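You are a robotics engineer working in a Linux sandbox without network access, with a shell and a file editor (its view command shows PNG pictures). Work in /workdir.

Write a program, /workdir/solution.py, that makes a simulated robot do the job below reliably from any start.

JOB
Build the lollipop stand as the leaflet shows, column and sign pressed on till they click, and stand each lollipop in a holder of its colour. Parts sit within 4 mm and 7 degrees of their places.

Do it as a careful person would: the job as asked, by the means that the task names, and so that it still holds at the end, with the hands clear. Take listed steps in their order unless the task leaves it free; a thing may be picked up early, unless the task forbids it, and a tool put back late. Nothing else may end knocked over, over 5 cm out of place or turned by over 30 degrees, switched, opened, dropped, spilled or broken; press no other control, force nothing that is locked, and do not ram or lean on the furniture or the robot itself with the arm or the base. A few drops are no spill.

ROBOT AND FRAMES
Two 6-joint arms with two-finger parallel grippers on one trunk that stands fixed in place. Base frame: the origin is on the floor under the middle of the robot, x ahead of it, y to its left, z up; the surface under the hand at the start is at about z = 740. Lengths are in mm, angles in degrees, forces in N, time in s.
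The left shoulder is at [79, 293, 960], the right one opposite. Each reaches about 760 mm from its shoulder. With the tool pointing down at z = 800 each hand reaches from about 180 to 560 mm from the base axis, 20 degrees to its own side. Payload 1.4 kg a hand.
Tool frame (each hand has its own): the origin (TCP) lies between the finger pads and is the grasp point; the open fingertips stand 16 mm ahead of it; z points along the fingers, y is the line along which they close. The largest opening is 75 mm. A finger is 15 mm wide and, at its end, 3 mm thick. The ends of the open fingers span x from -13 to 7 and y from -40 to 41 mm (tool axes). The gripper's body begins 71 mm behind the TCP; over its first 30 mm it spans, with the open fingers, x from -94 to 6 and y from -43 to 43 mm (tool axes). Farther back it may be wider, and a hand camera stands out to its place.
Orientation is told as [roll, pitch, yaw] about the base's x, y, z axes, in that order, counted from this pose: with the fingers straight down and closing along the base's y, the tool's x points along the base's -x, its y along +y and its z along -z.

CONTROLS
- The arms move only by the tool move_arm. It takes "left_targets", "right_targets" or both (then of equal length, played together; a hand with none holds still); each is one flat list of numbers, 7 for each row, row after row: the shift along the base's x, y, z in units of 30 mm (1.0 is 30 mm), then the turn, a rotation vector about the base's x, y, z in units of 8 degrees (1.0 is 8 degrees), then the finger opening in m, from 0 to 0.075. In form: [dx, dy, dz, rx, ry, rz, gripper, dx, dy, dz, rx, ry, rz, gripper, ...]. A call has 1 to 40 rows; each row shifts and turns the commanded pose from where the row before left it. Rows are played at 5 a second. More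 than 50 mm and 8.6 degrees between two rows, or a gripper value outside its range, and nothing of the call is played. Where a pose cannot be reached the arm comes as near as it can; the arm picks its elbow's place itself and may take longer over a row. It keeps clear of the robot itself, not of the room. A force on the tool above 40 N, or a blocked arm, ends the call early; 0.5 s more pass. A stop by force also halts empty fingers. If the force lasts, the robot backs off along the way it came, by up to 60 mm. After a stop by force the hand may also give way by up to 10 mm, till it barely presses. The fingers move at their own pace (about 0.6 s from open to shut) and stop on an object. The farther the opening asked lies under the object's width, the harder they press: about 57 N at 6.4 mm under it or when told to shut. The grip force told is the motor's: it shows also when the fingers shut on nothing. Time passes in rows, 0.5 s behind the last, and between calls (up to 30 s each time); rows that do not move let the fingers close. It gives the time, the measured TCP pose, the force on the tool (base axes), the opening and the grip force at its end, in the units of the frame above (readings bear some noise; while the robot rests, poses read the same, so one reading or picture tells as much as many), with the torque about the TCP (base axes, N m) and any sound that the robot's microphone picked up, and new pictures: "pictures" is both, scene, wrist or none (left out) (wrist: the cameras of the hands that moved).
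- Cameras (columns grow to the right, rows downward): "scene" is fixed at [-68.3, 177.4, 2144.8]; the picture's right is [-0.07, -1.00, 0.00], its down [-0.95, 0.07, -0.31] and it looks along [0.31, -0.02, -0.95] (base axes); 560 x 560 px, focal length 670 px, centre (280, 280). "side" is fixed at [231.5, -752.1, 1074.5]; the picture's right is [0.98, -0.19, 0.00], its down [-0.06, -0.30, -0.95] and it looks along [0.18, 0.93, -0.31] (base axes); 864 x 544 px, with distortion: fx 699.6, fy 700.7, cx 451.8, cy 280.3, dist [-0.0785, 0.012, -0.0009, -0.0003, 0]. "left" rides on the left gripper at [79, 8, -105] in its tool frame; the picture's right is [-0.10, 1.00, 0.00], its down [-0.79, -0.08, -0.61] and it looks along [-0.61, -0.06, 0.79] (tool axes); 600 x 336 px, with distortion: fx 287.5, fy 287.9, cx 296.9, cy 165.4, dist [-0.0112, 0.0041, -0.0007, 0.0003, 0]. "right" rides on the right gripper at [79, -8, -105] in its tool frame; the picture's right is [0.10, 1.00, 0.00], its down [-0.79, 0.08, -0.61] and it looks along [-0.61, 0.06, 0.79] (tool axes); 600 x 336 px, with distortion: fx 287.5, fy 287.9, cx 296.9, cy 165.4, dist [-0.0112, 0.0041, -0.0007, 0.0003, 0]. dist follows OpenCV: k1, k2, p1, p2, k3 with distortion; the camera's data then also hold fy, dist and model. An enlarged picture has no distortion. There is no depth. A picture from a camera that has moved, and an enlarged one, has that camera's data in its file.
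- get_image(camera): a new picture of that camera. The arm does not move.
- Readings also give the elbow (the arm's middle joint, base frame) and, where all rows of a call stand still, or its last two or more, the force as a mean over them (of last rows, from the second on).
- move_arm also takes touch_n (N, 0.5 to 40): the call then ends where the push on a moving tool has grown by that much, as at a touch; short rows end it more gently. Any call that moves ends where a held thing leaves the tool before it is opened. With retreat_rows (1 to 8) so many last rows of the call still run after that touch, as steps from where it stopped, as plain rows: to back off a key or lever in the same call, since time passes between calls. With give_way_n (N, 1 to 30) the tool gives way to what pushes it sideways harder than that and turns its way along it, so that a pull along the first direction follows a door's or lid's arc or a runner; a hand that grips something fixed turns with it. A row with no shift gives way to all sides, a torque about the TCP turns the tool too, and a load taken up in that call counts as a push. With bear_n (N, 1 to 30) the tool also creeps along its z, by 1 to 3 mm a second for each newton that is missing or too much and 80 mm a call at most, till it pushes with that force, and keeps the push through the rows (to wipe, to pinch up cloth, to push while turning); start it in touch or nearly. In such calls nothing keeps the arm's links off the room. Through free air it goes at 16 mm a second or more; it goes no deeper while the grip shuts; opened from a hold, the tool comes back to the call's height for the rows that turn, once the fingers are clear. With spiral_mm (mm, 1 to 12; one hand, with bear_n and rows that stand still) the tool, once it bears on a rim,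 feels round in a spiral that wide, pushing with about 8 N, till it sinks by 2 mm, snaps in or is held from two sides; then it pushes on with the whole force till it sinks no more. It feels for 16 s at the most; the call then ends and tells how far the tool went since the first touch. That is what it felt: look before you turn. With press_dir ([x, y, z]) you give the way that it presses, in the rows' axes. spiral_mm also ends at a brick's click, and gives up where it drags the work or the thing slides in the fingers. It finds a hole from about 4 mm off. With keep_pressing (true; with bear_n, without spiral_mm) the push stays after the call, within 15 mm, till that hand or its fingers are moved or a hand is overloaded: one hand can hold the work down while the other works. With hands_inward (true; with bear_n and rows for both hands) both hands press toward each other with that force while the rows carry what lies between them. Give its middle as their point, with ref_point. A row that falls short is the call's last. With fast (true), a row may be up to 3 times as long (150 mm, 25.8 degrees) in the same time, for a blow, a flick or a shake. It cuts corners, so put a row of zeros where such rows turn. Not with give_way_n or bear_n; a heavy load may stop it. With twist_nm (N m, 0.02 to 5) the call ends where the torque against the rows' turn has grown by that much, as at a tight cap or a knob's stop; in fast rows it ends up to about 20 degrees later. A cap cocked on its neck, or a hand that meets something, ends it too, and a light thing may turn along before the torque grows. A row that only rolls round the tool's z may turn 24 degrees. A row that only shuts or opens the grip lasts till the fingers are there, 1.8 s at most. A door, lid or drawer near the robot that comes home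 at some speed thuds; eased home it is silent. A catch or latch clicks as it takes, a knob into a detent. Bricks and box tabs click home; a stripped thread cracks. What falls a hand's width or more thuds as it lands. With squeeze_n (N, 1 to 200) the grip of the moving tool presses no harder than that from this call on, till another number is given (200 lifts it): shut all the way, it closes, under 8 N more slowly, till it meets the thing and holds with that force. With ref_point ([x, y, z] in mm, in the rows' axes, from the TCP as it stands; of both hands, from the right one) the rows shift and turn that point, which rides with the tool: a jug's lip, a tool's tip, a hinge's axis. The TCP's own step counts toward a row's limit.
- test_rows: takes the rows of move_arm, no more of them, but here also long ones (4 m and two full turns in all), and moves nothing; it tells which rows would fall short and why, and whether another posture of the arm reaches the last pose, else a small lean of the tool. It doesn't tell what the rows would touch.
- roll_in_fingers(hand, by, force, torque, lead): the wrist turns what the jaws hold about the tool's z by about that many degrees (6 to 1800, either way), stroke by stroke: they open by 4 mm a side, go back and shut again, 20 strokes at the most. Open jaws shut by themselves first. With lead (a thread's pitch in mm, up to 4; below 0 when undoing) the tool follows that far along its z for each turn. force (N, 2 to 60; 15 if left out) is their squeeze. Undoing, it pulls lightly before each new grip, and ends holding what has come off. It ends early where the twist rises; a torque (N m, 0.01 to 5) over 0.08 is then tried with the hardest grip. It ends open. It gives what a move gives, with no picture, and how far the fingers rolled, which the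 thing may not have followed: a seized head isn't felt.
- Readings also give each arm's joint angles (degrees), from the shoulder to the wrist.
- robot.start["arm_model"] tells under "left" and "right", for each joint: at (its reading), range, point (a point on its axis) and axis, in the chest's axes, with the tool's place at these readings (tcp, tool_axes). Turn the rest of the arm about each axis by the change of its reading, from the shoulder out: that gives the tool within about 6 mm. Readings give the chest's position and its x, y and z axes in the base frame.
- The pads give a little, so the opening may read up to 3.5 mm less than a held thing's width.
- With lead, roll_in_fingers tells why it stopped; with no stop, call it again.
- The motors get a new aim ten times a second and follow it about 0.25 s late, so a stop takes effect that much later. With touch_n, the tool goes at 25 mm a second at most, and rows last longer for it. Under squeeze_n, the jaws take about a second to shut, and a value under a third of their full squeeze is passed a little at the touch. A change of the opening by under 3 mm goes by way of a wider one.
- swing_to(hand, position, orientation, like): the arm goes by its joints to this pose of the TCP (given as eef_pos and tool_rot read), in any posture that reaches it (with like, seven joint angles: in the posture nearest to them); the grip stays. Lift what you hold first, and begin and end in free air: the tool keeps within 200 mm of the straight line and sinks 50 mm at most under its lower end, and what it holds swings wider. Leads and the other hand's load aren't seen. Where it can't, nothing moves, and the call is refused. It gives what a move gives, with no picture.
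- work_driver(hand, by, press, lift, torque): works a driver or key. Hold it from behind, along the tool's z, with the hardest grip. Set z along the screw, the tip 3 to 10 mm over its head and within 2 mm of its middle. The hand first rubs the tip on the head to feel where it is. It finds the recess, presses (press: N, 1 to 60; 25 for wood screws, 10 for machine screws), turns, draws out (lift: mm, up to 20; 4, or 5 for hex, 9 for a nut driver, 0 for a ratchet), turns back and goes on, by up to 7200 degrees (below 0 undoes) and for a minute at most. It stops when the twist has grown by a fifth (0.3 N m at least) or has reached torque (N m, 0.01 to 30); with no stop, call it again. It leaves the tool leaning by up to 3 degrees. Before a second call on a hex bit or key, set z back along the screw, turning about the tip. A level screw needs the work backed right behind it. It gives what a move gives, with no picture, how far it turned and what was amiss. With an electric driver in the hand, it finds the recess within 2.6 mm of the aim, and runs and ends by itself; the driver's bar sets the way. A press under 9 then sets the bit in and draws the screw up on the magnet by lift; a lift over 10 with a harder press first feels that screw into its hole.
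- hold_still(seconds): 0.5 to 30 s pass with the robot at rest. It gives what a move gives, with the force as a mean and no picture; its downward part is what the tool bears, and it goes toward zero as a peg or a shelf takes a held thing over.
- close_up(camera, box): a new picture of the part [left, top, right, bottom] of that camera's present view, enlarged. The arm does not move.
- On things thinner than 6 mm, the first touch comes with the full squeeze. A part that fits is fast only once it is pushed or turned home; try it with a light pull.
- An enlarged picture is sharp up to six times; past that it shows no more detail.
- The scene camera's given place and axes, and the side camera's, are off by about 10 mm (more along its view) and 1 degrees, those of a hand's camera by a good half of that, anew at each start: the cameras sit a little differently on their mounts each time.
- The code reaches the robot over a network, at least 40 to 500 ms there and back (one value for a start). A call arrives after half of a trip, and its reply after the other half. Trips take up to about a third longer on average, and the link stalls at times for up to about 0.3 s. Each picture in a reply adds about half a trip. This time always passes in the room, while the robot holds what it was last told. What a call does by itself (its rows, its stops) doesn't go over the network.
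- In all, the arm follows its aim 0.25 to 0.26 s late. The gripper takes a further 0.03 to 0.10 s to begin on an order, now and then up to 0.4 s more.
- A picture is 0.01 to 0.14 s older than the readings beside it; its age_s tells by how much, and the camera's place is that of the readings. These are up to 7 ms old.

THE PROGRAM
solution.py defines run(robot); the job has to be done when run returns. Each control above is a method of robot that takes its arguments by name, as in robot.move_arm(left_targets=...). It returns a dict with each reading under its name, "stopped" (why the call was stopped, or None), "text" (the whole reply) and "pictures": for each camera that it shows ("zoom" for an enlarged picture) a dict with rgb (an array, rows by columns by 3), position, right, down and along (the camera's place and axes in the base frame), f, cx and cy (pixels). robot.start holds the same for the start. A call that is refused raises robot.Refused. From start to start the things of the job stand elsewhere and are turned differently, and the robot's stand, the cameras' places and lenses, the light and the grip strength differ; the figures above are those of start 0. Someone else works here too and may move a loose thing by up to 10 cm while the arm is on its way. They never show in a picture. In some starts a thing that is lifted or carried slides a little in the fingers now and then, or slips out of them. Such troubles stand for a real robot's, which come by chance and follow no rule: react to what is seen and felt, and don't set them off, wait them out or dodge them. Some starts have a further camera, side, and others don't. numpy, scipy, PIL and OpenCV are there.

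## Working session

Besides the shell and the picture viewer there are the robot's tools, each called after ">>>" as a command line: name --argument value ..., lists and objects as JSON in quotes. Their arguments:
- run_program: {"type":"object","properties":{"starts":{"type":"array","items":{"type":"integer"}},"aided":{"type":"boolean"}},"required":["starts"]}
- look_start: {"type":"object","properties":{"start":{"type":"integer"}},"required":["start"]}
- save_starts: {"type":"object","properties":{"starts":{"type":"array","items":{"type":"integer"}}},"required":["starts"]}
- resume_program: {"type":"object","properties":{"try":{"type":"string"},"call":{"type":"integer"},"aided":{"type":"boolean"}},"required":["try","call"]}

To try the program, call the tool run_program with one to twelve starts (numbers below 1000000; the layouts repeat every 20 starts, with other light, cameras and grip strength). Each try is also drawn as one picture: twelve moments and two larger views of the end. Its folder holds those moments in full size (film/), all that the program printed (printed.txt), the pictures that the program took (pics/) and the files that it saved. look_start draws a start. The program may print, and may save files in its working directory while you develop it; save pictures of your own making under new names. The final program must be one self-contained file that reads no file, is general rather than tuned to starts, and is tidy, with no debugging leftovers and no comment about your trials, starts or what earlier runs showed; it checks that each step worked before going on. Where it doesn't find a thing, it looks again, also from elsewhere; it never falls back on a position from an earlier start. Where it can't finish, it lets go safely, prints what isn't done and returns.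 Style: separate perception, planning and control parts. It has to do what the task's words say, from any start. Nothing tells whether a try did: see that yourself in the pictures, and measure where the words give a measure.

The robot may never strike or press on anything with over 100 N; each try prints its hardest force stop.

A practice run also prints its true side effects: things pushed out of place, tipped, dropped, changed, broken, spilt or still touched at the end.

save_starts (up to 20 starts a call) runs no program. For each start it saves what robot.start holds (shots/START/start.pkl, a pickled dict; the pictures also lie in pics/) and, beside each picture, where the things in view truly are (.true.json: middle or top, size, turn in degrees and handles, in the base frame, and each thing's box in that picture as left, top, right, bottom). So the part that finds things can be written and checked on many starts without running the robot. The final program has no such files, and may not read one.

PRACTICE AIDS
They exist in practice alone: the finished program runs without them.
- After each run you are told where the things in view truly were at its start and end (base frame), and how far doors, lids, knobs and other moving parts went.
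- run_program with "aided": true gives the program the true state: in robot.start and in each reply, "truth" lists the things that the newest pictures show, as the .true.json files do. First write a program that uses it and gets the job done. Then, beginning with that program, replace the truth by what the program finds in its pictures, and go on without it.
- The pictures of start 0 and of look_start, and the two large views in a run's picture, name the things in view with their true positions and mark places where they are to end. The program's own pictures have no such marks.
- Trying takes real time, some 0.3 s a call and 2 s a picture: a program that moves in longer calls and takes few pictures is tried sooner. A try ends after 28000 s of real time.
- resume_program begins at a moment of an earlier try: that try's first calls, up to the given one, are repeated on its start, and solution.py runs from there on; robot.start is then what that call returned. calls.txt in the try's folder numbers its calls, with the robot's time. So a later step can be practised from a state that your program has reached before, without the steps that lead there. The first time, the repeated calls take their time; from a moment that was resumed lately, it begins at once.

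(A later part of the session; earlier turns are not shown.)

```bash
cd /workdir; cat dev/parts/28_world.py; cat dev/parts/25_calibration.py
```

```text
# ---- What is known of the table ------------------------------------------------------

class World:
    """The loose things, the obstacles, and the stand as far as it is built."""

    ROBOT = Thing("robot", np.eye(4), [box_solid((-40, 186), (-405, 405), (826, 900)),
                                       box_solid((-80, 80), (-80, 80), (826, 1600))])
    TABLE = [box_solid((100, 1100), (-1100, 1100), (-40, 0))]

    def __init__(self, calibration):
        self.calibration = calibration
        self.leaflet = Thing("leaflet", np.eye(4), [box_solid((620, 1000), (-400, 500), (700, 1000))])
        self.loose = []
        self.built = []
        self.filled = []
        self.doubted = []

    @property
    def table(self):
        return self.calibration.table

    def part(self, kind):
        return Thing(kind, self.calibration.landmark(kind))

    def seat(self, kind):
        """Where a part belongs; the same turned by quarter turns is as good."""
        support, height = SEATS[kind]
        return self.part(support).pose @ shift(0, 0, height)

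    def add_part(self, kind):
        """Note that a part is on its seat; a tier has more play there than a part that clicks."""
        play = (0.4, 0.4, 0.3, 0.3, 0.3, 1.5) if kind in HOLDERS else (0.25, 0.25, 0.3, 0.3, 0.3, 0.8)
        self.calibration.anchor(kind, self.seat(kind), play, SEATS[kind][0])
        self.built.append(kind)

    def free_holders(self, colour):
        return [(tier, k) for tier in HOLDERS for k, (shade, _) in enumerate(HOLDERS[tier])
                if shade == colour and (tier, k) not in self.filled]

    def remaining(self):
        """What is not yet in its place, in the order of the leaflet."""
        return [kind for kind in STEPS
                for _ in (self.free_holders(kind) if kind in LOLLIPOPS else {kind} - {*self.built})]

    def missing(self):
        """What is neither in its place nor known to lie on the table."""
        return Counter(self.remaining()) - Counter(thing.kind for thing in self.loose)

    def mouth(self, holder):
        """The middle of the rim of a holder (tier, number)."""
        tier, number = holder
        return apply(self.part(tier).pose, (*HOLDERS[tier][number][1], TIER_HEIGHT))

    def standing(self, holder):
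        """The lollipop as it stands, or will stand, in a holder."""
        tier, number = holder
        colour, centre = HOLDERS[tier][number]
        return Thing(colour, self.part(tier).pose @ shift(*centre, TIER_HEIGHT - HOLDER_DEPTH + STICK_REACH), doubt=3.0)

    def stand(self):
        return [self.part(kind) for kind in self.built] + [self.standing(holder) for holder in self.filled]

    def things(self, but=None):
        return self.stand() + [thing for thing in [*self.loose, self.leaflet] if thing is not but]

    def obstacles(self, but=None):
        return [self.ROBOT, Thing("table", shift(0, 0, self.table), self.TABLE), *self.things(but)]


class Eyes:
    """Takes pictures, and keeps the world and the calibration up to date with them.

    refuted holds the finds that a closer look did not bear out; one refuted twice is passed over.
    """

    REGION = ((120, 860), (-640, 760))
    ON_TABLE = (30, 30, 0.3, 0.15, 0.15, 30)
    SHOVED = (8, 8, 0, 0, 0, 6)

    def __init__(self, robot, world):
        self.robot, self.world, self.calibration = robot, world, world.calibration
        self.lenses = {side: Lens(robot.start["pictures"][side]) for side in SIDES}
        self.scene = self.base = None
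        self.scene_pose = camera_pose(robot.start["pictures"]["scene"])
        self.pairs = {}
        self.refuted = []

    # The scene camera

    def _scene_view(self):
        wide = self.robot.get_image(camera="scene")["pictures"]["scene"]
        view = View(wide, self.scene_pose)
        factor = int(np.clip(np.ceil(0.8 / view.scale(np.array([400, 50, TABLE_HEIGHT]))), 2, 3))
        xs, ys = (np.linspace(*span, 30) for span in self.REGION)
        pixels = view.pixels(np.array(list(itertools.product(xs, ys, [TABLE_HEIGHT]))))
        tile = view.lens.size // factor
        corners = np.unique(pixels[view.lens.shows(pixels)] // tile, axis=0).astype(int) * tile
        tiles = [self.robot.close_up(camera="scene", box=np.r_[corner, corner + tile].tolist())["pictures"]["zoom"]
                 for corner in corners]
        return View(mosaic(wide, tiles, factor), self.scene_pose)

    def survey(self):
        """Find the loose things anew from above; the arms have to be parked."""
        world = self.world
        self.scene = self._scene_view()
        world.loose = []
        if not world.built:
            base = find_base(self.scene, world.table, self.REGION)
            if base:
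                self._take_base(base)
                base.pixel = self.scene.pixels(base.middle)
        self._review_holders(self.scene)
        self._take_things(self.scene, self.REGION)
        for thing in world.loose:
            thing.pixel = self.scene.pixels(thing.middle)

    def _review_holders(self, view):
        """Put right which holders are taken, where a picture shows it plainly."""
        world = self.world
        for holder in [(tier, k) for tier in HOLDERS if tier in world.built for k in range(len(HOLDERS[tier]))]:
            lollipop = world.standing(holder)
            cover, spots = ball_cover(view, lollipop), lollipop.position + rings([(0, 15), (13, 8)], 6)
            hidden = any(thing.hides(spots, view.eye).any() for thing in world.stand())
            trace_log("!review", holder, holder in world.filled, cover, hidden)
            if holder in world.filled and not hidden and cover < 0.15:
                world.filled.remove(holder)
            elif holder in world.doubted and cover > 0.7:
                world.filled.append(holder)
        world.doubted = []

    def _take_base(self, base):
        self.calibration.anchor("base", base.pose, self.ON_TABLE)
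        self.world.built.append("base")
        self.base = base
        self.world.leaflet = find_leaflet(self.scene, base)
        self.world.leaflet.pixel = self.scene.pixels(self.world.leaflet.middle)

    def _take_things(self, view, region):
        world = self.world
        for thing in find_things(view, world.table, region, list(world.missing()), world.things()):
            known, refuted = (sum(other.kind == thing.kind and np.linalg.norm(other.middle - thing.middle) < 24
                                  for other in others) for others in (world.loose, self.refuted))
            if thing.kind in world.missing() and not known and refuted < 2:
                thing.doubt = 5.0 if len(self.pairs) > 1 else 25.0
                world.loose.append(thing)

    def scan(self, arm, region):
        """Look for the missing things with a hand camera."""
        view = self._hand_view(arm)
        base = not self.world.built and find_base(view, self.world.table, region)
        if base:
            self._take_base(base)
        self._take_things(view, region)

    def _align_scene(self):
        """Correct the scene camera, and all that it alone has seen, by the things that the hand cameras measured."""
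        given = camera_pose(self.robot.start["pictures"]["scene"])
        for thing in [self.base, *self.world.loose]:
            if thing.sightings:
                thing.pose = self.calibration.landmark(thing.kind)
            if thing.sightings > 1 and thing in self.pairs:
                self.pairs[thing] = self.pairs[thing][0], thing.middle
        rays, points = (np.array(column) for column in zip(*self.pairs.values()))

        def misses(change):
            seen = apply(inverse(nudged(given, change)), points)
            off = np.cross(seen, rays) / 2
            return np.r_[(off / (1 + (off ** 2).sum(axis=1, keepdims=True) / 9) ** 0.35).ravel(),
                         change / (12, 12, 20, 1.2, 1.2, 1.2)]

        self.scene.pose = self.scene_pose = nudged(given, least_squares(misses, np.zeros(6)).x)
        for thing in self.world.things():
            if thing.pixel is not None:
                thing.pose = shift(*self.scene.on_plane(thing.pixel, thing.middle[2]) - thing.middle) @ thing.pose
                thing.doubt = min(thing.doubt, 8.0 if len(self.pairs) < 4 else 5.0)

    def unchanged(self):
        """Whether the loose things that the scene camera can see still show their colours in their places."""
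        view = View(self.robot.get_image(camera="scene")["pictures"]["scene"], self.scene_pose)
        for thing in self.world.loose:
            colour = {"large tier": "green", "small tier": "purple", "column": "yellow", "sign": "red"}
            solids = [s for s in thing.solids if s.colour == colour.get(thing.kind, thing.kind)]
            points = apply(thing.pose, [solid.centre for solid in solids])
            hidden = np.any([other.hides(points, view.eye) for other in self.world.obstacles(thing)], axis=0)
            points = points[view.lens.shows(view.pixels(points)) & ~hidden]
            around = points[:, None] + rings([(0, 0), (5, 0), (9, 0)], 8)
            if len(points) and sample(view.mask(solids[0].colour), view.pixels(around)).max(axis=1).mean() < 0.4:
                trace_log("!changed", thing.kind, thing.position)
                return False
        return True

    # The hand cameras

    def _hand_view(self, arm, things=(), margin=10.0):
        """A picture from a hand's camera, enlarged so far that it still shows the things."""
        side, lens = arm.side, self.lenses[arm.side]
        self.calibration.new_picture(side)
        box = np.r_[0, 0, lens.size]
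        if things:
            back = inverse(self.calibration.camera(side, arm.read_joints))
            points = np.vstack([apply(back @ thing.pose, solid.points) for thing in things for solid in thing.solids])
            pixels, border = lens.pixels(points), margin * lens.focal[0] / max(points[:, 2].mean(), 100)
            low, high = pixels.min(axis=0) - border, pixels.max(axis=0) + border
            size = np.clip((np.minimum(high, lens.size) - np.maximum(low, 0)) / lens.size, 0.3, 1).max() * lens.size
            corner = np.clip((np.minimum(high, lens.size) + np.maximum(low, 0) - size) / 2, 0, lens.size - size)
            box = np.r_[corner, corner + size]
        if box[2] - box[0] > 0.9 * lens.size[0]:
            picture = self.robot.get_image(camera=side)["pictures"][side]
        else:
            picture = self.robot.close_up(camera=side, box=box.round().astype(int).tolist())["pictures"]["zoom"]
        arm.read_pose = camera_pose(picture) @ inverse(self.calibration.mounts[side])
        trace_log("ctx", side, self.calibration.camera(side, arm.read_joints), arm.pose, arm.gap, arm.load, [(t.kind, t.pose) for t in self.world.things() if t.kind != "leaflet"], self.world.table)
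        return View(picture, self.calibration.camera(side, arm.read_joints))

    def _in_the_way(self, arm, kind=None, but=None):
        """All that may hide a thing from a hand's camera."""
        things = [thing for thing in self.world.things(but) if thing.kind != kind] + hand_things(arm.pose, arm.gap)
        return things + ([Thing(arm.load.kind, arm.pose @ arm.load.pose)] if arm.load else [])

    def _observe(self, arm, view, kind, fit):
        seen = nearest_turn(fit.pose, self.calibration.landmark(kind))
        axes = np.kron(np.eye(2), seen[:3, :3].T @ fit.pose[:3, :3])
        taken = self.calibration.observe(arm.side, arm.read_joints, kind, inverse(view.pose) @ seen,
                                         axes @ fit.covariance @ axes.T)
        view.pose = self.calibration.camera(arm.side, arm.read_joints)
        return taken

    def _fit_on_table(self, arm, view, thing, search):
        kind, table = thing.kind, self.world.table
        region = [(v - search, v + search) for v in thing.middle[:2]]
        others = self._in_the_way(arm, "base" if kind == "base" else None, thing)
        found = []
        for height in (0, -18, 18) if search > 80 else (0,) if search > 20 else ():
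            options = [find_base(view, table + height, region)] if kind == "base" else \
                find_things(view, table + height, region, [kind], self.world.stand())
            found += sorted(filter(None, options), key=lambda other: np.linalg.norm(other.middle - thing.middle))[:1]
        if kind not in LOLLIPOPS:
            reach = 8 if search > 80 or kind == "base" else 4
            fit = search_fit([thing, *found], view, (20, 20, 20, 5, 5, 20), reach, others)
            return fit, fit.support > {"base": 0.85, "sign": 0.65}.get(kind, 0.75)
        guesses = found if search > 20 else [thing]
        fit = best_fit(guesses, view, (8, 8, 0.7, 0.3, 0.3, 4), 4, others) if guesses else Fit(thing.pose)
        fit.pose, band = band_fit(view, Thing(kind, fit.pose), unit(fit.pose[:3, 2] * (1, 1, 0)), 14)
        trace_log("!band", band)
        return fit, fit.support > 0.5 and band > 0.1

    def measure(self, arm, thing, search=60.0):
        """Measure a thing that rests on the table within search mm of where it is thought to be."""
        kind, table = thing.kind, self.world.table
        view = self._hand_view(arm, [thing], search * 0.7)
        trace_log("guess", thing, search)
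        fit, good = self._fit_on_table(arm, view, thing, search)
        trace_log("!measure", kind, fit.support, fit.count, fit.pose[:3, 3] - thing.position)
        trace_log("fit", Thing(kind, fit.pose), view.pose)
        if not good or fit.count < 25:
            return False
        seen = Thing(kind, fit.pose)
        place = resting_pose(kind, seen.middle, heading_of(seen), table, is_lying(seen))
        if kind not in LOLLIPOPS:
            if thing.sightings and self._observe(arm, view, kind, fit):
                thing.sightings += 1
            else:
                self.pairs.pop(thing, None)
                self.calibration.anchor(kind, place, self.ON_TABLE)
                thing.sightings = int(self._observe(arm, view, kind, fit))
            place = self.calibration.landmark(kind) if thing.sightings else seen.pose
        pixel, thing.pixel, thing.pose, thing.doubt = thing.pixel, None, place, 0.0
        if pixel is not None:
            self.pairs[thing] = self.scene.lens.ray(pixel), thing.middle
        if self.pairs:
            self._align_scene()
        return True

    def check_stand(self, arm, kinds, view=None):
        """Refine the calibration on built parts; returns those that were seen to be in their places."""
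        view = view or self._hand_view(arm, [self.world.part(kind) for kind in kinds])
        seen = []
        for kind in kinds:
            part, others = self.world.part(kind), self._in_the_way(arm, kind)
            fit = fit_pose(part, view, (5, 5, 5, 2, 2, 4), 4, others)
            if fit.support < 0.6 and kind in HOLDERS and not seen:
                wider = search_fit([part], view, (20, 20, 5, 2, 2, 15), 8, others)
                fit = wider if wider.support > 0.75 and wider.count > 60 else fit
            trace_log("!stand", kind, fit.support, fit.count)
            trace_log("fit", Thing(kind, fit.pose), view.pose)
            taken = fit.support > 0.5 and fit.count > 40 and self._observe(arm, view, kind, fit)
            if not (taken or seen) and fit.support > 0.75 and fit.count > 60:
                self.calibration.loosen("base", self.SHOVED)
                taken = self._observe(arm, view, kind, fit)
            seen += [kind] * bool(taken)
        return seen

    def check_load(self, arm, landmarks=(), spread=8.0):
        """Measure how a thing sits in the fingers, and the arm's pose by parts of the stand; False if it can't."""
        load = arm.load
        shown = [Thing(load.kind, arm.pose @ load.pose), *(self.world.part(kind) for kind in landmarks)]
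        view = self._hand_view(arm, shown, 10 + spread)
        tool, fingers = arm.pose, hand_things(arm.pose, arm.gap)
        if load.kind in LOLLIPOPS:
            place, good = held_lollipop_fit(view, tool, load, spread)
        else:
            guess = Thing(load.kind, tool @ load.pose)
            fit = fit_pose(guess, view, (3, 3, 3, 3, 3, 3), 4, fingers)
            if fit.support < 0.7:
                slid = [Thing(load.kind, tool @ turn("y", a) @ shift(x, 0, z) @ load.pose)
                        for a in (0, 7, -7, 15, -15) for x, z in ((0, 0), (5, 3), (-5, 3))]
                fit = best_fit(slid, view, (6, 6, 6, 5, 5, 5), 5, fingers)
            place, good = fit.pose, fit.support > 0.5
            trace_log("!held", fit.support, fit.count, difference(tool @ load.pose, place))
        trace_log("fit", Thing(load.kind, place), view.pose)
        if good:
            load.pose = inverse(tool) @ place
        self.check_stand(arm, landmarks, view)
        return good

    def in_holder(self, arm, holder):
        """Whether the held lollipop's stick goes into the holder, as far as that can be seen."""
        tier = self.world.part(holder[0])
        view = self._hand_view(arm, [tier])
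        self.check_stand(arm, [tier.kind], view)
        mouth = self.world.mouth(holder)
        around = rings([(7, 1), (9.5, -6)], 24)
        shown = mouth + around[(around[:, 2] > 0) | (around[:, :2] @ (view.eye - mouth)[:2] > 0)]
        return any(thing.hides(shown, view.eye).any() for thing in self.world.stand()) \
            or stick_in_holder(view, mouth, arm.load.kind)

    def stands(self, arm, holder):
        """Whether a lollipop stands in its holder."""
        lollipop = self.world.standing(holder)
        view = self._hand_view(arm, [lollipop], 15)
        trace_log("!stands", ball_cover(view, lollipop))
        trace_log("fit", lollipop, view.pose)
        return ball_cover(view, lollipop) > 0.4

# ---- Where the hands and their cameras truly are -------------------------------------

class Calibration:
    """A Kalman filter over the errors of both arms and the poses of the landmarks they have seen.

    An arm has joint offsets, joints that yield to gravity, a camera that sits a little off its
    place, and slack, which is new in each picture. The first state is the error of the table's height.
    A landmark rests on the table or on another landmark, with which it then moves.
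    """

    OFFSETS, YIELDING, MOUNT, SLACK = (slice(6 * k, 6 * k + 6) for k in range(4))
    ARM_SPREAD = np.r_[2, 2, 2, 2, 2, 3, 0.01, 0.25, 0.25, 0.4, 0.4, 0.01,
                       5, 5, 5, 1, 1, 1, 0.12, 0.08, 0.08, 0.12, 0.12, 0.15]
    FIT_FLOOR = np.diag(np.square([0.15, 0.15, 0.15, 0.1, 0.1, 0.15]))

    def __init__(self, mounts):
        self.mounts = mounts
        self.state, self.covariance = np.zeros(1), np.array([[9.0]])
        self.blocks, self.anchors = {}, {}
        for side in SIDES:
            self._start_block(side, self.ARM_SPREAD)

    def _start_block(self, name, spread):
        if name not in self.blocks:
            self.blocks[name] = len(self.state) + np.arange(len(spread))
            self.state = np.pad(self.state, (0, len(spread)))
            self.covariance = np.pad(self.covariance, (0, len(spread)))
        self._forget(self.blocks[name], spread)

    def _forget(self, indices, spread):
        self.state[indices] = self.covariance[indices] = self.covariance[:, indices] = 0
        self.covariance[indices, indices] = np.square(spread)

    @property
    def table(self):
        return TABLE_HEIGHT + self.state[0]

    def joint_errors(self, side, joints, state=None):
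        errors = (self.state if state is None else state)[self.blocks[side]]
        sag = errors[self.YIELDING] * ARMS[side].gravity_torques(joints)
        return errors[self.OFFSETS] + errors[self.SLACK] + sag

    def read_joints(self, side, joints):
        """What the joints read when they truly stand at these angles."""
        return joints - self.joint_errors(side, joints - self.joint_errors(side, joints))

    def mount(self, side, state=None):
        """The hand camera's pose in the tool's axes."""
        return nudged(self.mounts[side], (self.state if state is None else state)[self.blocks[side]][self.MOUNT])

    def camera(self, side, read, state=None):
        return ARMS[side].forward(read + self.joint_errors(side, read, state)) @ self.mount(side, state)

    def anchor(self, name, place, spread, support=None):
        """Begin to track a landmark, or begin anew; spread is along and about the base's axes."""
        self.anchors[name] = support, inverse(self.landmark(support)) @ place
        self._start_block(name, spread)

    def loosen(self, name, spread):
        self.covariance[self.blocks[name], self.blocks[name]] += np.square(spread)

    def landmark(self, name, state=None):
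        """The pose of a landmark; without a name, how the table lies off its given height."""
        state = self.state if state is None else state
        if name is None:
            return shift(0, 0, state[0])
        (support, offset), change = self.anchors[name], state[self.blocks[name]]
        anchor = self.landmark(support, state) @ offset
        return pose(rotation(change[3:]) @ anchor[:3, :3], anchor[:3, 3] + change[:3])

    def _states_of(self, name):
        return [0] if name is None else [*self.blocks[name], *self._states_of(self.anchors[name][0])]

    def new_picture(self, side):
        self._forget(self.blocks[side][self.SLACK], self.ARM_SPREAD[self.SLACK])

    def observe(self, side, read, name, seen, covariance):
        """Take in a landmark's pose in a hand camera's axes; False if it is at odds with the rest."""

        def miss(state):
            return difference(seen, inverse(self.camera(side, read, state)) @ self.landmark(name, state))

        state = self.state
        steps = np.eye(len(state)) * 0.01
        for _ in range(3):
            errors, slopes = miss(state), np.zeros((6, len(state)))
            for k in [*self.blocks[side], *self._states_of(name)]:
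                slopes[:, k] = (miss(state + steps[k]) - errors) * 100
            innovation = slopes @ (state - self.state) - errors
            certainty = np.linalg.inv(slopes @ self.covariance @ slopes.T + covariance + self.FIT_FLOOR)
            gain = self.covariance @ slopes.T @ certainty
            state = self.state + gain @ innovation
        surprise = innovation @ certainty @ innovation
        trace_log("!observe", side, name, surprise, innovation)
        if surprise > 60:
            return False
        covariance = self.covariance - gain @ slopes @ self.covariance
        self.state, self.covariance = state, (covariance + covariance.T) / 2
        return True
```

```bash
cd /workdir; cat dev/pr.sh; dev/pr.sh runs/016_start24 70 125 200 | head -70; ls runs/016_start24 | head; head -c 1500 runs/016_start24/printed.txt
```

```text
#!/bin/bash
# pr.sh run from to : trace lines
f=/workdir/runs/$1/trace.txt; [ -f $f ] || f=/workdir/runs/$1/printed.txt
grep -vE "^[0-9]+ (observe|review|band)" $f | awk -v a=$2 -v b=$3 '$1+0>=a && $1+0<=b' | sed -E 's/np.float64\(([0-9]+\.[0-9])[0-9]*\)/\1/g; s/ +/ /g; s/([0-9]\.[0-9][0-9])[0-9]+/\1/g' | cut -c1-${4:-150}
calls.txt
film
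film.png
log.pkl
pics
printed.txt
solution.py
trace.txt
remaining 11 setbacks [(101, 'the left arm does not get to its pose'), (119, 'the left arm does not get to its pose'), (167, 'the left arm does not get to its pose'), (185, 'the left arm does not get to its pose'), (206, 'the right arm does not get to its pose'), (267, 'the right arm does not get to its pose'), (283, 'the left arm does not get to its pose'), (335, 'the right arm does not get to its pose'), (352, 'the right arm does not get to its pose'), (370, 'the right arm does not get to its pose'), (388, 'the right arm does not get to its pose'), (405, 'the right arm does not get to its pose')] real 846grep: /workdir/runs/runs/016_start24/printed.txt: No such file or directory
```

```bash
cd /workdir; dev/pr.sh 016_start24 70 210 220 | head -70; grep -h settle runs/016_start24/trace.txt | sed -E 's/ +/ /g; s/([0-9]\.[0-9])[0-9]+/\1/g' | cut -c1-200 | head -40
```

```text
70 settle [0.59]
71 closed 33.6 [16.31 -0.29 79.71 1. ]
73 held 0.97 142 [-0.68 1.13 0.51 0.03 -0.2 -0.24]
75 held 0.92 134 [ 0.08 -0.05 -0.1 0. -0.03 0.25]
76 stand large tier 0.98 424
78 held 0.93 136 [-0.08 0.04 0.09 0.07 0.02 0.02]
79 settle [2.82 1.21]
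81 held 0.91 133 [-0.01 0.06 0.23 -0.07 0.02 -0.06]
81 stand large tier 0.96 159
83 settle [1.66 0.58]
84 engage [ 0. 1.1 -1.78]
85 lowered [-0.02 0.69 1.43] []
86 pressed 5 [-0.06 1.71 0.55] ['snap'] [-3.7, 2.3, 3.0] None
91 stand large tier 0.97 280
91 stand column 0.95 171
91 seated [ 0.05 0.1 0.04 -0.07 0.02 -0.27]
93 ==== next red [259.78 424.99 752.5 ] ('large tier', 0) {'left': 0.1, 'right': 0.8}
96 measure red 0.86 71 [-1.91 -0.18 -0.15]
98 measure red 0.76 88 [-0.66 1.02 -0.19]
101 settle [4.62] [ 0.22 1.78 0.87 -2.51 0.23 -0.07]
101 SETBACK the left arm does not get to its pose
109 ==== next red [260. 426. 752.47] ('large tier', 0) {'left': 0.3, 'right': 1.2}
111 reset [-0.01 1.22 1.22 -2.06 0.32 0.38]
114 measure red 0.89 80 [-2.73 -0.15 -0.11]
116 measure red 0.75 91 [ 0.12 -0.34 -0.23]
119 settle [11.26] [-0.15 4.14 0.96 -5.25 -0.43 -0.14]
119 SETBACK the left arm does not get to its pose
122 reset [-0.08 -1.19 3.98 -3.5 0.4 -0.4 ]
129 ==== next red [ 264. -228. 752.47] ('large tier', 6) {'left': 0.5, 'right': 0.5}
132 measure red 0.92 72 [-5.57 3.46 -0.11]
134 measure red 0.88 112 [ 1.89 -0.17 -0.32]
137 settle [2.49 0.82]
138 closed 24.3 [-4.21 0.25 7.49 1. ]
143 push 15.0 8.73
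144 push 6.27 0.19
146 ball [-3.07 -0.01 8.31] stick 20.44 -0.38 0.31 1.01
146 swung 20.0 0.44
149 ball [-3.07 -0.01 8.31] stick 20.44 -0.38 0.32 1.15
149 stand large tier 0.99 295
151 settle [2.85 1.38 0.54]
152 dip [-0.29 -0.06 1.71]
153 down [-0.31 1.25 1.95]
154 stand large tier 0.98 337
154 mouth 0.76 0.03
157 stands 0.94
159 ==== next red [258.09 426.49 752.47] ('large tier', 0) {'left': 0.1, 'right': 0.8}
162 measure red 0.87 74 [-0.12 -1.59 -0.12]
164 measure red 0.82 97 [-0.34 0.37 -0.17]
167 settle [7.12] [ 0.24 2.22 0.44 -2.8 -0.27 0.12]
167 SETBACK the left arm does not get to its pose
175 ==== next red [258. 426. 752.45] ('large tier', 0) {'left': 0.3, 'right': 1.2}
177 reset [-0.21 1.62 1.29 -2.72 -0.07 0.69]
180 measure red 0.89 82 [ 0.02 -1.07 -0.11]
182 measure red 0.79 94 [-0.47 0.26 -0.21]
185 settle [10.4] [ 0.11 4.04 0.83 -4.76 -0.31 0.13]
185 SETBACK the left arm does not get to its pose
188 reset [-0.22 -1.06 3.41 -3.28 0.49 -0.78]
195 ==== next red [242. -12. 752.45] ('large tier', 0) {'left': 0.4, 'right': 1.4}
198 measure red 0.94 87 [-0.8 -0.23 -0.09]
200 measure red 0.87 144 [ 2.29 4.98 -0.18]
206 settle [3.04 2.44 2.3 2.26 2.03] [ 0.1 1.46 -0.07 -3.06 0.01 -0.1 ]
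206 SETBACK the right arm does not get to its pose
40 settle [1.3]
48 settle [1.1]
54 settle [1.6 1.2 1.2 0.8]
70 settle [0.5]
79 settle [2.8 1.2]
83 settle [1.6 0.5]
101 settle [4.6] [ 0.2 1.7 0.8 -2.5 0.2 -0.0]
119 settle [11.2] [-0.1 4.1 0.9 -5.2 -0.4 -0.1]
137 settle [2.4 0.8]
151 settle [2.8 1.3 0.5]
167 settle [7.1] [ 0.2 2.2 0.4 -2.8 -0.2 0.1]
185 settle [10.4] [ 0.1 4.0 0.8 -4.7 -0.3 0.1]
206 settle [3.0 2.4 2.3 2.2 2.0] [ 0.1 1.4 -0.0 -3.0 0.0 -0.1 ]
223 settle [3.5 1.4 1.3]
248 settle [1.9 1.3 1.3 1.4 1.3 1.5 1.1 2.7 2.4 1.2]
267 settle [3.0 2.8 2.6 2.5 2.4] [-0.1 1.6 -0.3 -3. 0.1 -0.4]
283 settle [10.1] [-0.0 3.7 1.1 -4.9 -0.2 0.5]
301 settle [3.2 1.0]
317 settle [4.0 2.9 2.7 2.9 0.6]
335 settle [3.3 3.0 3. 2.8] [ 0.0 1.4 -0.3 -2.8 0.1 -0.2]
352 settle [3.1 2.8 2.7] [ 0.1 1.3 -0.0 -2.6 0.1 -0.2]
370 settle [2.7 3.0 2.5 2.4] [ 0.0 1.4 -0.1 -2.7 -0.1 -0.4]
388 settle [2.4 2.3 2.2 2.2] [ 0.0 1.3 0.3 -2.6 -0.0 -0.1]
405 settle [3.4 3.2 2.9] [ 0.1 1.1 0.0 -2.7 0.1 -0.5]
```

View /workdir/runs/016_start24/film.png

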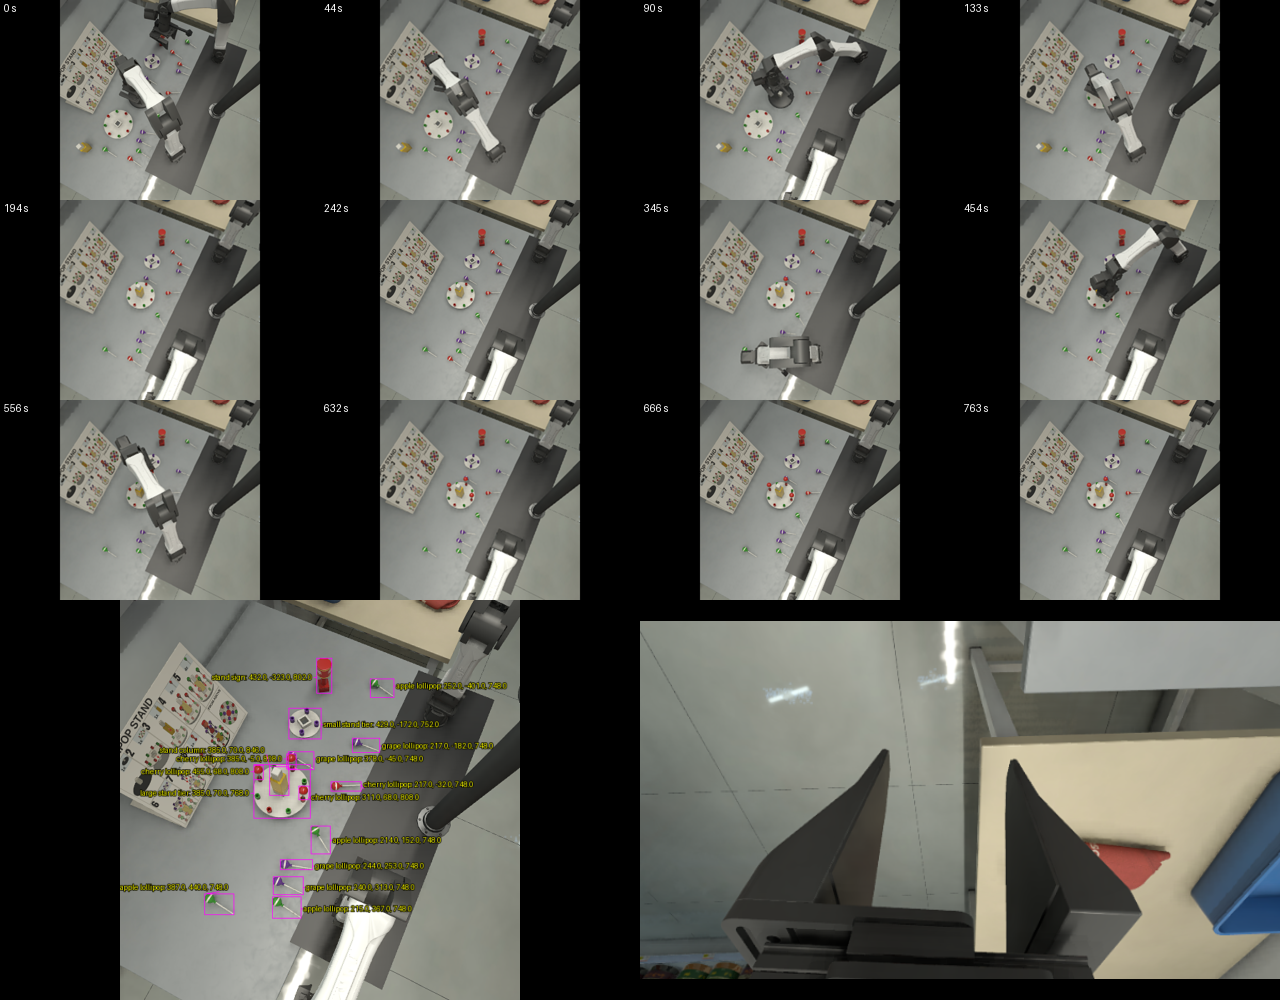

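```bash
cd /workdir; cat dev/tr.py; python dev/tr.py 016_start24 97 102 2>&1 | cut -c1-260| head -20; python dev/tr.py 016_start24 115 120 2>&1 | cut -c1-260| head -20;  python dev/tr.py 016_start24 199 207 2>&1 | cut -c1-260| head -20; cat dev/dv.py
```

```text
# usage: tr.py rundir from to [name-part]: truth of moving things per call
import sys; sys.path.insert(0,'/workdir/dev')
from dv import *
D=load('runs/'+sys.argv[1]);prev=[]
for n in range(max(int(sys.argv[2])-1,1),int(sys.argv[3])+1):
    name,kw,r=D['log'][n-1];T=[(t['name'][:11],t['centre'],t['yaw'],t['tilt']) for t in r.get('truth') or []]
    side='right' if 'right_targets' in kw or kw.get('hand')=='right' else 'left'
    if n>=int(sys.argv[2]): print(n,name[:5],side[0] if name=='move_arm' else '',*[r.get(side+'_'+k,'') for k in('eef_pos','opening','wrist_force')],r.get('heard',''),r.get('stopped') or '',[t for t in T if t not in prev][:3])
    prev+=T
97 move_ l [264.2, 422.8, 789.3] 45.2 [-1.2, -2.0, 2.0]   []
98 close       []
99 move_ l [262.7, 423.3, 781.2] 45.2 [0.3, -1.5, 2.7]   []
100 move_ l [261.9, 423.0, 766.9] 45.2 [-0.1, -0.5, 2.1]   []
101 move_ l [260.9, 423.2, 765.8] 45.2 [-0.4, -2.1, 1.1]   []
102 move_ l [259.6, 422.3, 765.0] 55.0 [-1.0, -1.0, 1.0]   []
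115 move_ l [260.9, 423.7, 789.8] 45.0 [1.8, 0.0, 0.4]   []
116 close       []
117 move_ l [261.4, 423.5, 781.2] 45.0 [-2.1, -1.5, 1.7]   []
118 move_ l [259.2, 422.9, 775.5] 45.0 [0.7, 0.1, 1.3]   []
119 move_ l [258.2, 421.4, 775.1] 45.0 [-0.8, -0.8, 2.7]   []
120 move_ l [259.2, 421.6, 775.3] 55.0 [0.2, -0.4, 1.9]   []
199 move_ r [246.1, -21.0, 787.3] 44.8 [2.5, 3.5, 0.0]   []
200 close       []
201 move_ r [247.3, -15.2, 778.9] 44.8 [-2.7, -3.6, 1.2]   []
202 move_ r [248.1, -17.7, 758.6] 44.8 [-2.1, -2.3, 5.7]   []
203 move_ r [247.6, -16.8, 758.7] 44.8 [-2.9, -3.6, 3.8]   []
204 move_ r [247.9, -16.8, 758.6] 44.8 [-1.2, -2.1, 4.4]   []
205 move_ r [247.6, -16.6, 758.6] 44.8 [-1.5, -3.5, 6.0]   []
206 move_ r [247.4, -16.2, 758.5] 44.1 [-0.3, -0.8, 4.9]   []
207 move_ r [244.3, -15.8, 758.9] 54.0 [-1.8, -0.8, 6.5]   []
import sys,pickle,json,time,glob; sys.path.insert(0,'/workdir/dev')
from lib import *
np.set_printoptions(precision=2,suppress=True,linewidth=200)
KIND={'cherry lollipop':'red','apple lollipop':'green','grape lollipop':'purple','large stand tier':'large tier','small stand tier':'small tier','stand column':'column','stand sign':'sign'}
def true_things(T):
    out=[]
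    for t in T:
        k=KIND[t['name']];c=np.array(t['centre'])
        if k in LOLLIPOPS:
            h=t['yaw']+90;th=Thing(k,resting_pose(k,c[:2]+33.7*np.array([np.cos(np.radians(h)),np.sin(np.radians(h))]),h,740))
        else: th=Thing(k,resting_pose(k,c,t['yaw'],740))
        th.box=t.get('box');out.append(th)
    return out
def draw(view,things,k=1,im=None,col=(0,255,255),others=()):
    if im is None: im=cv2.resize(np.clip(view.image,0,255).astype(np.uint8),None,fx=k,fy=k,interpolation=cv2.INTER_CUBIC)
    for t in things:
        for s in t.solids:
            if s.colour is None and t.kind in LOLLIPOPS: continue
            sh=s.shown;s.shown=None
            P,_=visible_outline(t,s,view,[o for o in [*things,*others] if o is not t],3/k);s.shown=sh
            for p in view.pixels(apply(t.pose,P)):
                x,y=np.round((p+.5)*k-.5).astype(int);im[y,x]=col
    return im
def mont(ims,cols,name='/workdir/view/a.png',scale=1):
    h=max(i.shape[0] for i in ims);w=max(i.shape[1] for i in ims);n=-(-len(ims)//cols);M=np.zeros((n*h,cols*w,3),np.uint8)
    for k,i in enumerate(ims): M[k//cols*h:k//cols*h+i.shape[0],k%cols*w:k%cols*w+i.shape[1]]=i
    cv2.imwrite(name,cv2.resize(M,None,fx=scale,fy=scale,interpolation=cv2.INTER_AREA)[...,::-1])
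def unpack(r):
    r=dict(r)
    if r.get('pictures'): r['pictures']={k:{**p,'rgb':cv2.imdecode(p['rgb'],1)} for k,p in r['pictures'].items()}
    return r
def load(d): return pickle.load(open(d+'/log.pkl','rb'))
```

```bash
cd /workdir; cat dev/parts/10_geometry.py
```

```text
"""Build the lollipop stand in the order of the leaflet.

The file has five parts: geometry and models, perception, planning, control, and the job.
Lengths are in mm and angles in degrees. A pose is a 4 x 4 matrix in the base frame, and
poses and joint angles are true ones (as calibrated by the hand cameras) unless called "read".
"""
import itertools
from collections import Counter, namedtuple
from contextlib import suppress

import cv2
import numpy as np
from scipy.ndimage import gaussian_filter1d, maximum_filter
from scipy.optimize import least_squares, linear_sum_assignment
from scipy.sparse.csgraph import dijkstra
from scipy.spatial import ConvexHull
from scipy.spatial.distance import cdist
from scipy.spatial.transform import Rotation

SIDES = ("left", "right")


class Setback(Exception):
    """A step did not go as planned; the job looks again and repeats it."""


# ======================================================================================
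# Geometry and models
# ======================================================================================

def rotation(vector):
    return Rotation.from_rotvec(vector, degrees=True).as_matrix()


def rotation_vector(matrix):
    return Rotation.from_matrix(matrix).as_rotvec(degrees=True)


def pose(matrix=None, position=(0, 0, 0)):
    result = np.eye(4)
    if matrix is not None:
        result[:3, :3] = matrix
    result[:3, 3] = position
    return result


def shift(*position):
    return pose(None, position)


def turn(axis, angle):
    """Pose (or array of poses) turned about the axis "x", "y" or "z"."""
    i, j = {"x": (1, 2), "y": (2, 0), "z": (0, 1)}[axis]
    angle = np.radians(angle)
    result = np.tile(np.eye(4), np.shape(angle) + (1, 1))
    result[..., i, i] = result[..., j, j] = np.cos(angle)
    result[..., j, i] = np.sin(angle)
    result[..., i, j] = -np.sin(angle)
    return result


def inverse(poses):
    return np.linalg.inv(poses)


def apply(poses, points):
    """Points (3 or n x 3) taken through one pose, or n x 3 points through many poses."""
    moved = np.asarray(points, float) @ np.swapaxes(poses[..., :3, :3], -1, -2)
    return moved + (poses[:3, 3] if poses.ndim == 2 else poses[..., None, :3, 3])


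def nudged(start, change):
    """A pose shifted by change[:3] and turned by change[3:], both in its own axes."""
    return start @ pose(rotation(change[3:6]), change[:3])


def difference(start, end):
    """The change that nudges start into end."""
    between = inverse(start) @ end
    return np.r_[between[:3, 3], rotation_vector(between[:3, :3])]


def unit(vectors):
    return vectors / np.linalg.norm(vectors, axis=-1, keepdims=True)


def bearing(vector):
    return np.degrees(np.arctan2(vector[1], vector[0]))


def angle_between(a, b):
    return np.degrees(np.arccos(np.clip(unit(np.asarray(a)) @ unit(np.asarray(b)), -1, 1)))


def wrapped(angle, period=360):
    return (angle + period / 2) % period - period / 2


def swung(start, axis):
    """The pose turned the shortest way, about its origin, till its z lies along axis."""
    normal = np.cross(start[:3, 2], axis)
    size = np.linalg.norm(normal)
    swing = normal / size * angle_between(start[:3, 2], axis) if size > 1e-9 else np.zeros(3)
    return pose(rotation(swing) @ start[:3, :3], start[:3, 3])


def nearest_turn(square, like):
    """The pose of a square thing, turned by quarter turns about its z to come nearest to another."""
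    turns = square @ turn("z", np.arange(0, 360, 90))
    return turns[(turns[:, :3, 0] @ like[:3, 0]).argmax()]


def lifted(place, height):
    return shift(0, 0, height) @ place


UP = np.array([0.0, 0.0, 1.0])
TOOL_DOWN = pose(np.diag([-1.0, 1.0, -1.0]))


def tool_pose(position, azimuth=0.0, tilt=0.0):
    """The tool pointing down, then tilted to point toward the azimuth."""
    return shift(*position) @ turn("z", azimuth) @ turn("y", -tilt) @ TOOL_DOWN


# ---- The arms ------------------------------------------------------------------------

class Kinematics:
    """One arm. Its joints are yaw, three pitches, wrist yaw and roll; at zero it points ahead."""

    AXES = "zyyyzx"
    LINKS = ((0, 0, 0), (20, 0, 0), (0, 0, 264), (245, 0, 60), (74, 0, 0), (0, 0, 0))
    TOOL = pose([[0, 0, 1], [0, 1, 0], [-1, 0, 0]], (166.3, 0, -44))
    MASSES = ((1, (0, 0, 132), 1.5), (2, (122, 0, 40), 1.0), (3, (50, 0, 10), 0.5),
              (4, (10, 0, 0), 0.4), (5, (80, 0, 0), 0.7))
    HIGH = np.array([148, 118, 85, 88, 88, 118.0])
    LOW = -np.array([148, 88, 88, 88, 88, 118.0])

    def __init__(self, side):
        self.outward = 1 if side == "left" else -1
        self.root = np.array([60, 300 * self.outward, 960.0])

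    def frames(self, joints):
        """Frames of the six joints and of the tool, for one posture or many."""
        joints = np.asarray(joints, float)
        frames, frame = [], shift(*self.root)
        for k, (axis, link) in enumerate(zip(self.AXES, self.LINKS)):
            frame = frame @ shift(*link) @ turn(axis, joints[..., k])
            frames.append(frame)
        return frames + [frame @ self.TOOL]

    def forward(self, joints):
        return self.frames(joints)[-1]

    def solve(self, poses):
        """Joint angles for tool poses, and by how many degrees they keep within the arm's range."""
        flange = poses @ inverse(self.TOOL)
        wrist = flange[..., :3, 3] - self.root
        yaw = np.degrees(np.arctan2(wrist[..., 1], wrist[..., 0]))
        axes = turn("z", -yaw) @ flange
        pitch = np.arctan2(-axes[..., 2, 0], axes[..., 0, 0])
        wrist_yaw = np.degrees(np.arcsin(np.clip(axes[..., 1, 0], -1, 1)))
        roll = np.degrees(np.arctan2(-axes[..., 1, 2], axes[..., 1, 1]))
        out = np.hypot(wrist[..., 0], wrist[..., 1]) - 20 - 74 * np.cos(pitch)
        up = wrist[..., 2] + 74 * np.sin(pitch)
        upper, fore, reach = 264, np.hypot(245, 60), np.hypot(out, up)
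        cosine = (upper ** 2 + reach ** 2 - fore ** 2) / (2 * upper * reach)
        lift = np.arctan2(up, out) + np.arccos(np.clip(cosine, -1, 1))
        slope = np.arctan2(up - upper * np.sin(lift), out - upper * np.cos(lift))
        shoulder = 90 - np.degrees(lift)
        forearm = np.degrees(np.arctan2(60, 245) - slope)
        joints = np.stack([yaw, shoulder, forearm - shoulder, np.degrees(pitch) - forearm,
                           wrist_yaw, roll], axis=-1)
        room = np.minimum(joints - self.LOW, self.HIGH - joints).min(axis=-1)
        return joints, np.minimum(room, (upper + fore - 3 - reach) / 2)

    def joint_lines(self, joints):
        """Direction of each joint's axis, and a point on it."""
        frames = self.frames(joints)
        directions = [frame[:3, "xyz".index(axis)] for frame, axis in zip(frames, self.AXES)]
        return np.array(directions), np.array([frame[:3, 3] for frame in frames[:6]])

    def gravity_torques(self, joints, masses=MASSES):
        """Torques (N m) about the joints from masses, each given as (link, centre, kg)."""
        frames = self.frames(joints)
        torques = np.zeros(np.shape(joints))
        for link, centre, mass in masses:
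            place = (frames[link] @ np.r_[centre, 1.0])[..., :3]
            for k in range(1, link + 1):
                moment = np.cross(place - frames[k][..., :3, 3], [0, 0, -0.00981 * mass])
                torques[..., k] += (moment * frames[k][..., :3, "xyz".index(self.AXES[k])]).sum(-1)
        return torques


ARMS = {side: Kinematics(side) for side in SIDES}


# ---- Shapes --------------------------------------------------------------------------

class Solid:
    """A convex piece of a thing: its corners, bounding planes and colour.

    shown(points, eye), if given, tells which outline points are crisp in a picture.
    """

    def __init__(self, points, colour=None, coarse=None, shown=None):
        self.points = np.asarray(points, float)
        self.colour = colour
        self.shown = shown
        hull = ConvexHull(self.points if coarse is None else coarse)
        self.planes = np.unique(hull.equations.round(3), axis=0)
        self.low, self.high = self.points.min(0), self.points.max(0)
        self.centre = (self.low + self.high) / 2
        self.radius = np.linalg.norm(self.points - self.centre, axis=1).max()
        self.top = rings([(self.high[0] - self.centre[0], self.high[2])], 4, self.centre)

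    def distance(self, points):
        """A lower bound on how far points lie outside; negative inside."""
        off_box = np.linalg.norm(points - np.clip(points, self.low, self.high), axis=1)
        off_planes = (points @ self.planes[:, :3].T + self.planes[:, 3]).max(axis=1)
        return np.where(off_box > 0, np.maximum(off_box, off_planes), off_planes)

    def hides(self, points, eye):
        """Whether the solid lies between each point and the eye."""
        rays = eye - points
        lengths = np.linalg.norm(rays, axis=1)
        heights = points @ self.planes[:, :3].T + self.planes[:, 3]
        rates = (rays / lengths[:, None]) @ self.planes[:, :3].T
        crossings = -heights / np.where(np.abs(rates) < 1e-9, 1e-9, rates)
        enter = np.where(rates < -1e-9, crossings, 1.0).max(axis=1)
        leave = np.where(rates >= -1e-9, crossings, np.inf).min(axis=1)
        return np.maximum(enter, 1.0) < np.minimum(leave, lengths)


def rings(profile, corners, centre=(0, 0), phase=0):
    angles = np.radians(phase + np.arange(corners) * 360 / corners)
    return np.array([[centre[0] + r * np.cos(a), centre[1] + r * np.sin(a), z]
                     for r, z in profile for a in angles])


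def round_solid(profile, colour, centre=(0, 0), corners=48, shown=None):
    """A solid of revolution from (radius, height) pairs."""
    stride = max(1, len(profile) // 7)
    coarse = rings(profile[:-1:stride] + profile[-1:], 16, centre)
    return Solid(rings(profile, corners, centre), colour, coarse, shown)


def square_solid(profile, colour):
    """A square solid from (half width, height) pairs."""
    return Solid(rings([(half * np.sqrt(2), z) for half, z in profile], 4, phase=45), colour)


def box_solid(xs, ys, zs):
    return Solid(list(itertools.product(xs, ys, zs)))


def disc_profile(radius, bottom, top, fillet):
    angles = np.radians([0, 30, 60, 90])
    return [(radius, bottom)] + [(radius - fillet * (1 - np.cos(a)), top - fillet * (1 - np.sin(a)))
                                 for a in angles]


def post_solid(bottom):
    top = bottom + POST_HEIGHT
    return square_solid([(11, bottom), (11, top - 3.3), (8.8, top)], "white")


def far_rim(points, eye):
    return (points[:, :2] * (eye[:2] - points[:, :2])).sum(axis=1) < 0


def tier_solids(radius, holders):
    solids = [round_solid(disc_profile(radius, 0, TIER_DISC, 2.2), "white", corners=96, shown=far_rim),
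              square_solid([(17, TIER_DISC), (17, TIER_HEIGHT)], "white")]
    return solids + [round_solid([(7.55, TIER_DISC), (7.55, TIER_HEIGHT)], colour, centre, 32)
                     for colour, centre in holders]


def lollipop_solids(colour):
    """The origin is the middle of the ball, and the stick points along -z."""
    latitudes = np.radians(np.arange(-87, 88, 6))
    ball = [(WRAPPER_RADIUS * np.cos(a), WRAPPER_RADIUS * np.sin(a)) for a in latitudes]
    stick = [(STICK_RADIUS - 0.7, -STICK_REACH), (STICK_RADIUS, 0.7 - STICK_REACH), (STICK_RADIUS, -12)]
    return [round_solid(ball, colour, shown=lambda points, eye: points[:, 2] > -3),
            round_solid(stick, "white", corners=16, shown=lambda points, eye: points[:, 2] < -27),
            round_solid([(4, -22), (9, -9)], None, corners=16)]


def sign_solids():
    """A block, a stem, and a printed head with a yellow stripe at each end."""
    block, head = square_solid([(17, 0), (17, 25)], "red"), 23.25
    return [block,
            round_solid([(8.9, 25), (8.9, 83)], "red", corners=32,
                        shown=lambda points, eye: ~block.hides(points, 2 * points - eye)),
            round_solid([(head, 83), (head, 86.9)], "yellow"),
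            round_solid([(head, 86.9), (head, 118.3)], "red",
                        shown=lambda points, eye: (points[:, 2] < 87.5) | (points[:, 2] > 117.7)),
            round_solid([(head, 118.3), (head, 122.1)], "yellow"),
            round_solid(disc_profile(head, 122.1, 124, 1.9), "red")]


def ring_of_holders(radius, colours):
    return [(colour, (radius * np.cos(np.pi * k / 4), radius * np.sin(np.pi * k / 4)))
            for k, colour in enumerate(colours * 4) if colour]


TABLE_HEIGHT = 740.0
BASE_HEIGHT, POST_HEIGHT, COLUMN_BODY = 16.0, 42.0, 90.0
TIER_DISC, TIER_HEIGHT, HOLDER_DEPTH = 6.0, 24.0, 18.0
BALL_RADIUS, WRAPPER_RADIUS, BAND_HALF_WIDTH = 12.5, 13.65, 2.2
STICK_RADIUS, STICK_REACH = 1.9, 80.5
LOLLIPOPS = ("red", "green", "purple")
STEPS = ("large tier", "column", "red", "green", "small tier", "purple", "sign")
PARTS = ("large tier", "column", "small tier", "sign")
HOLDERS = {"large tier": ring_of_holders(73, ["red", "green"]),
           "small tier": ring_of_holders(40, [None, "purple"])}
SEATS = {"large tier": ("base", BASE_HEIGHT),
         "column": ("base", BASE_HEIGHT + TIER_HEIGHT),
         "small tier": ("column", COLUMN_BODY),
         "sign": ("column", COLUMN_BODY + TIER_HEIGHT)}
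SOLIDS = {
    "base": [round_solid([(78, 0), (78, 10), (77.1, 11.4), (75, 12), (20, BASE_HEIGHT)], "dark", corners=96,
                         shown=lambda points, eye: points[:, 2] > 1),
             post_solid(BASE_HEIGHT)],
    "large tier": tier_solids(85, HOLDERS["large tier"]),
    "small tier": tier_solids(52, HOLDERS["small tier"]),
    "column": [square_solid([(17, 0), (17, COLUMN_BODY)], "yellow"), post_solid(COLUMN_BODY)],
    "sign": sign_solids(),
    **{colour: lollipop_solids(colour) for colour in LOLLIPOPS},
}


class Thing:
    """A thing of some kind (a key of SOLIDS) at a pose that may be off by doubt.

    pixel is where the scene camera showed it, as long as only that camera has seen it;
    sightings counts the hand cameras' views that agree on it as a landmark of the calibration.
    """

    def __init__(self, kind, place, solids=None, doubt=0.0):
        self.kind = kind
        self.pose = place
        self.solids = solids or SOLIDS[kind]
        self.doubt = doubt
        self.pixel = None
        self.sightings = 0

    @property
    def position(self):
        return self.pose[:3, 3]

    @property
    def middle(self):
        return apply(self.pose, (0, 0, 62 if self.kind in ("column", "sign") else 0 if self.kind in LOLLIPOPS else 12))

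    def hides(self, points, eye, skip=None):
        back = inverse(self.pose)
        points, eye = apply(back, points), apply(back, eye)
        hidden = np.zeros(len(points), bool)
        rays = unit(eye - points)
        for solid in self.solids:
            near = np.linalg.norm(np.cross(solid.centre - points, rays), axis=1) < solid.radius
            if solid is not skip and near.any():
                hidden[near] |= solid.hides(points[near], eye)
        return hidden

    def distance(self, points, radii, within):
        """How far spheres keep off the thing; distances over `within` are not told apart."""
        points = apply(inverse(self.pose), points)
        result = np.full(len(points), float(within))
        extent = max(np.linalg.norm(solid.centre) + solid.radius for solid in self.solids)
        close = np.flatnonzero(np.linalg.norm(points, axis=1) - radii < extent + within)
        for solid in self.solids if len(close) else ():
            near = close[np.linalg.norm(points[close] - solid.centre, axis=1) - radii[close] < solid.radius + within]
            result[near] = np.minimum(result[near], solid.distance(points[near]) - radii[near])
        return result


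def finger_thickness(z):
    return np.interp(z, [-52, -14, 16], [22, 8, 3])


def finger_solid(outline):
    """A piece of the finger on the +y side, its pad at y = 0, from (x, z) corners."""
    return Solid([(x, y, z) for x, z in outline for y in (0, finger_thickness(z))])


FINGER = [finger_solid([(6.5, 16), (-5, 16), (-36, -14), (6.5, -14)]),
          finger_solid([(6.5, -14), (-36, -14), (-48, -26), (-48, -57), (6.5, -57)]),
          finger_solid([(-48, -26), (-92, -46), (-92, -57), (-48, -57)])]
PALM = [box_solid((-94, 7), (-43, 43), (-88, -57))]


def hand_things(tool, opening):
    """The fingers and the palm, as things that can hide others from a camera."""
    mirror = pose(np.diag([1.0, -1.0, 1.0]))
    finger = shift(0, opening / 2, 0)
    return [Thing("finger", tool @ finger, FINGER), Thing("finger", tool @ mirror @ finger, FINGER),
            Thing("palm", tool, PALM)]


def resting_pose(kind, xy, heading, table, lying=False):
    """A thing at rest on the table; a lying one has its top toward the heading."""
    place = shift(xy[0], xy[1], table) @ turn("z", heading)
    if kind in LOLLIPOPS:
        slope = np.degrees(np.arcsin((BALL_RADIUS - STICK_RADIUS) / STICK_REACH))
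        return place @ shift(0, 0, BALL_RADIUS) @ turn("y", 90 - slope)
    if lying:
        slope = 4.1 if kind == "sign" else 0.0
        return place @ shift(-62, 0, 17) @ turn("y", 90 - slope)
    return place


def is_lying(thing):
    return thing.pose[2, 2] < 0.7


def heading_of(thing):
    return bearing(thing.pose[:3, 2] if is_lying(thing) else thing.pose[:3, 0])


def held_lollipop(ball, angle):
    """The pose, in the tool's axes, of a lollipop whose stick leans from z toward x by that angle."""
    return shift(*ball) @ turn("y", np.add(angle, 180))


def stick_angle(held):
    return np.degrees(np.arctan2(-held[0, 2], -held[2, 2]))
```

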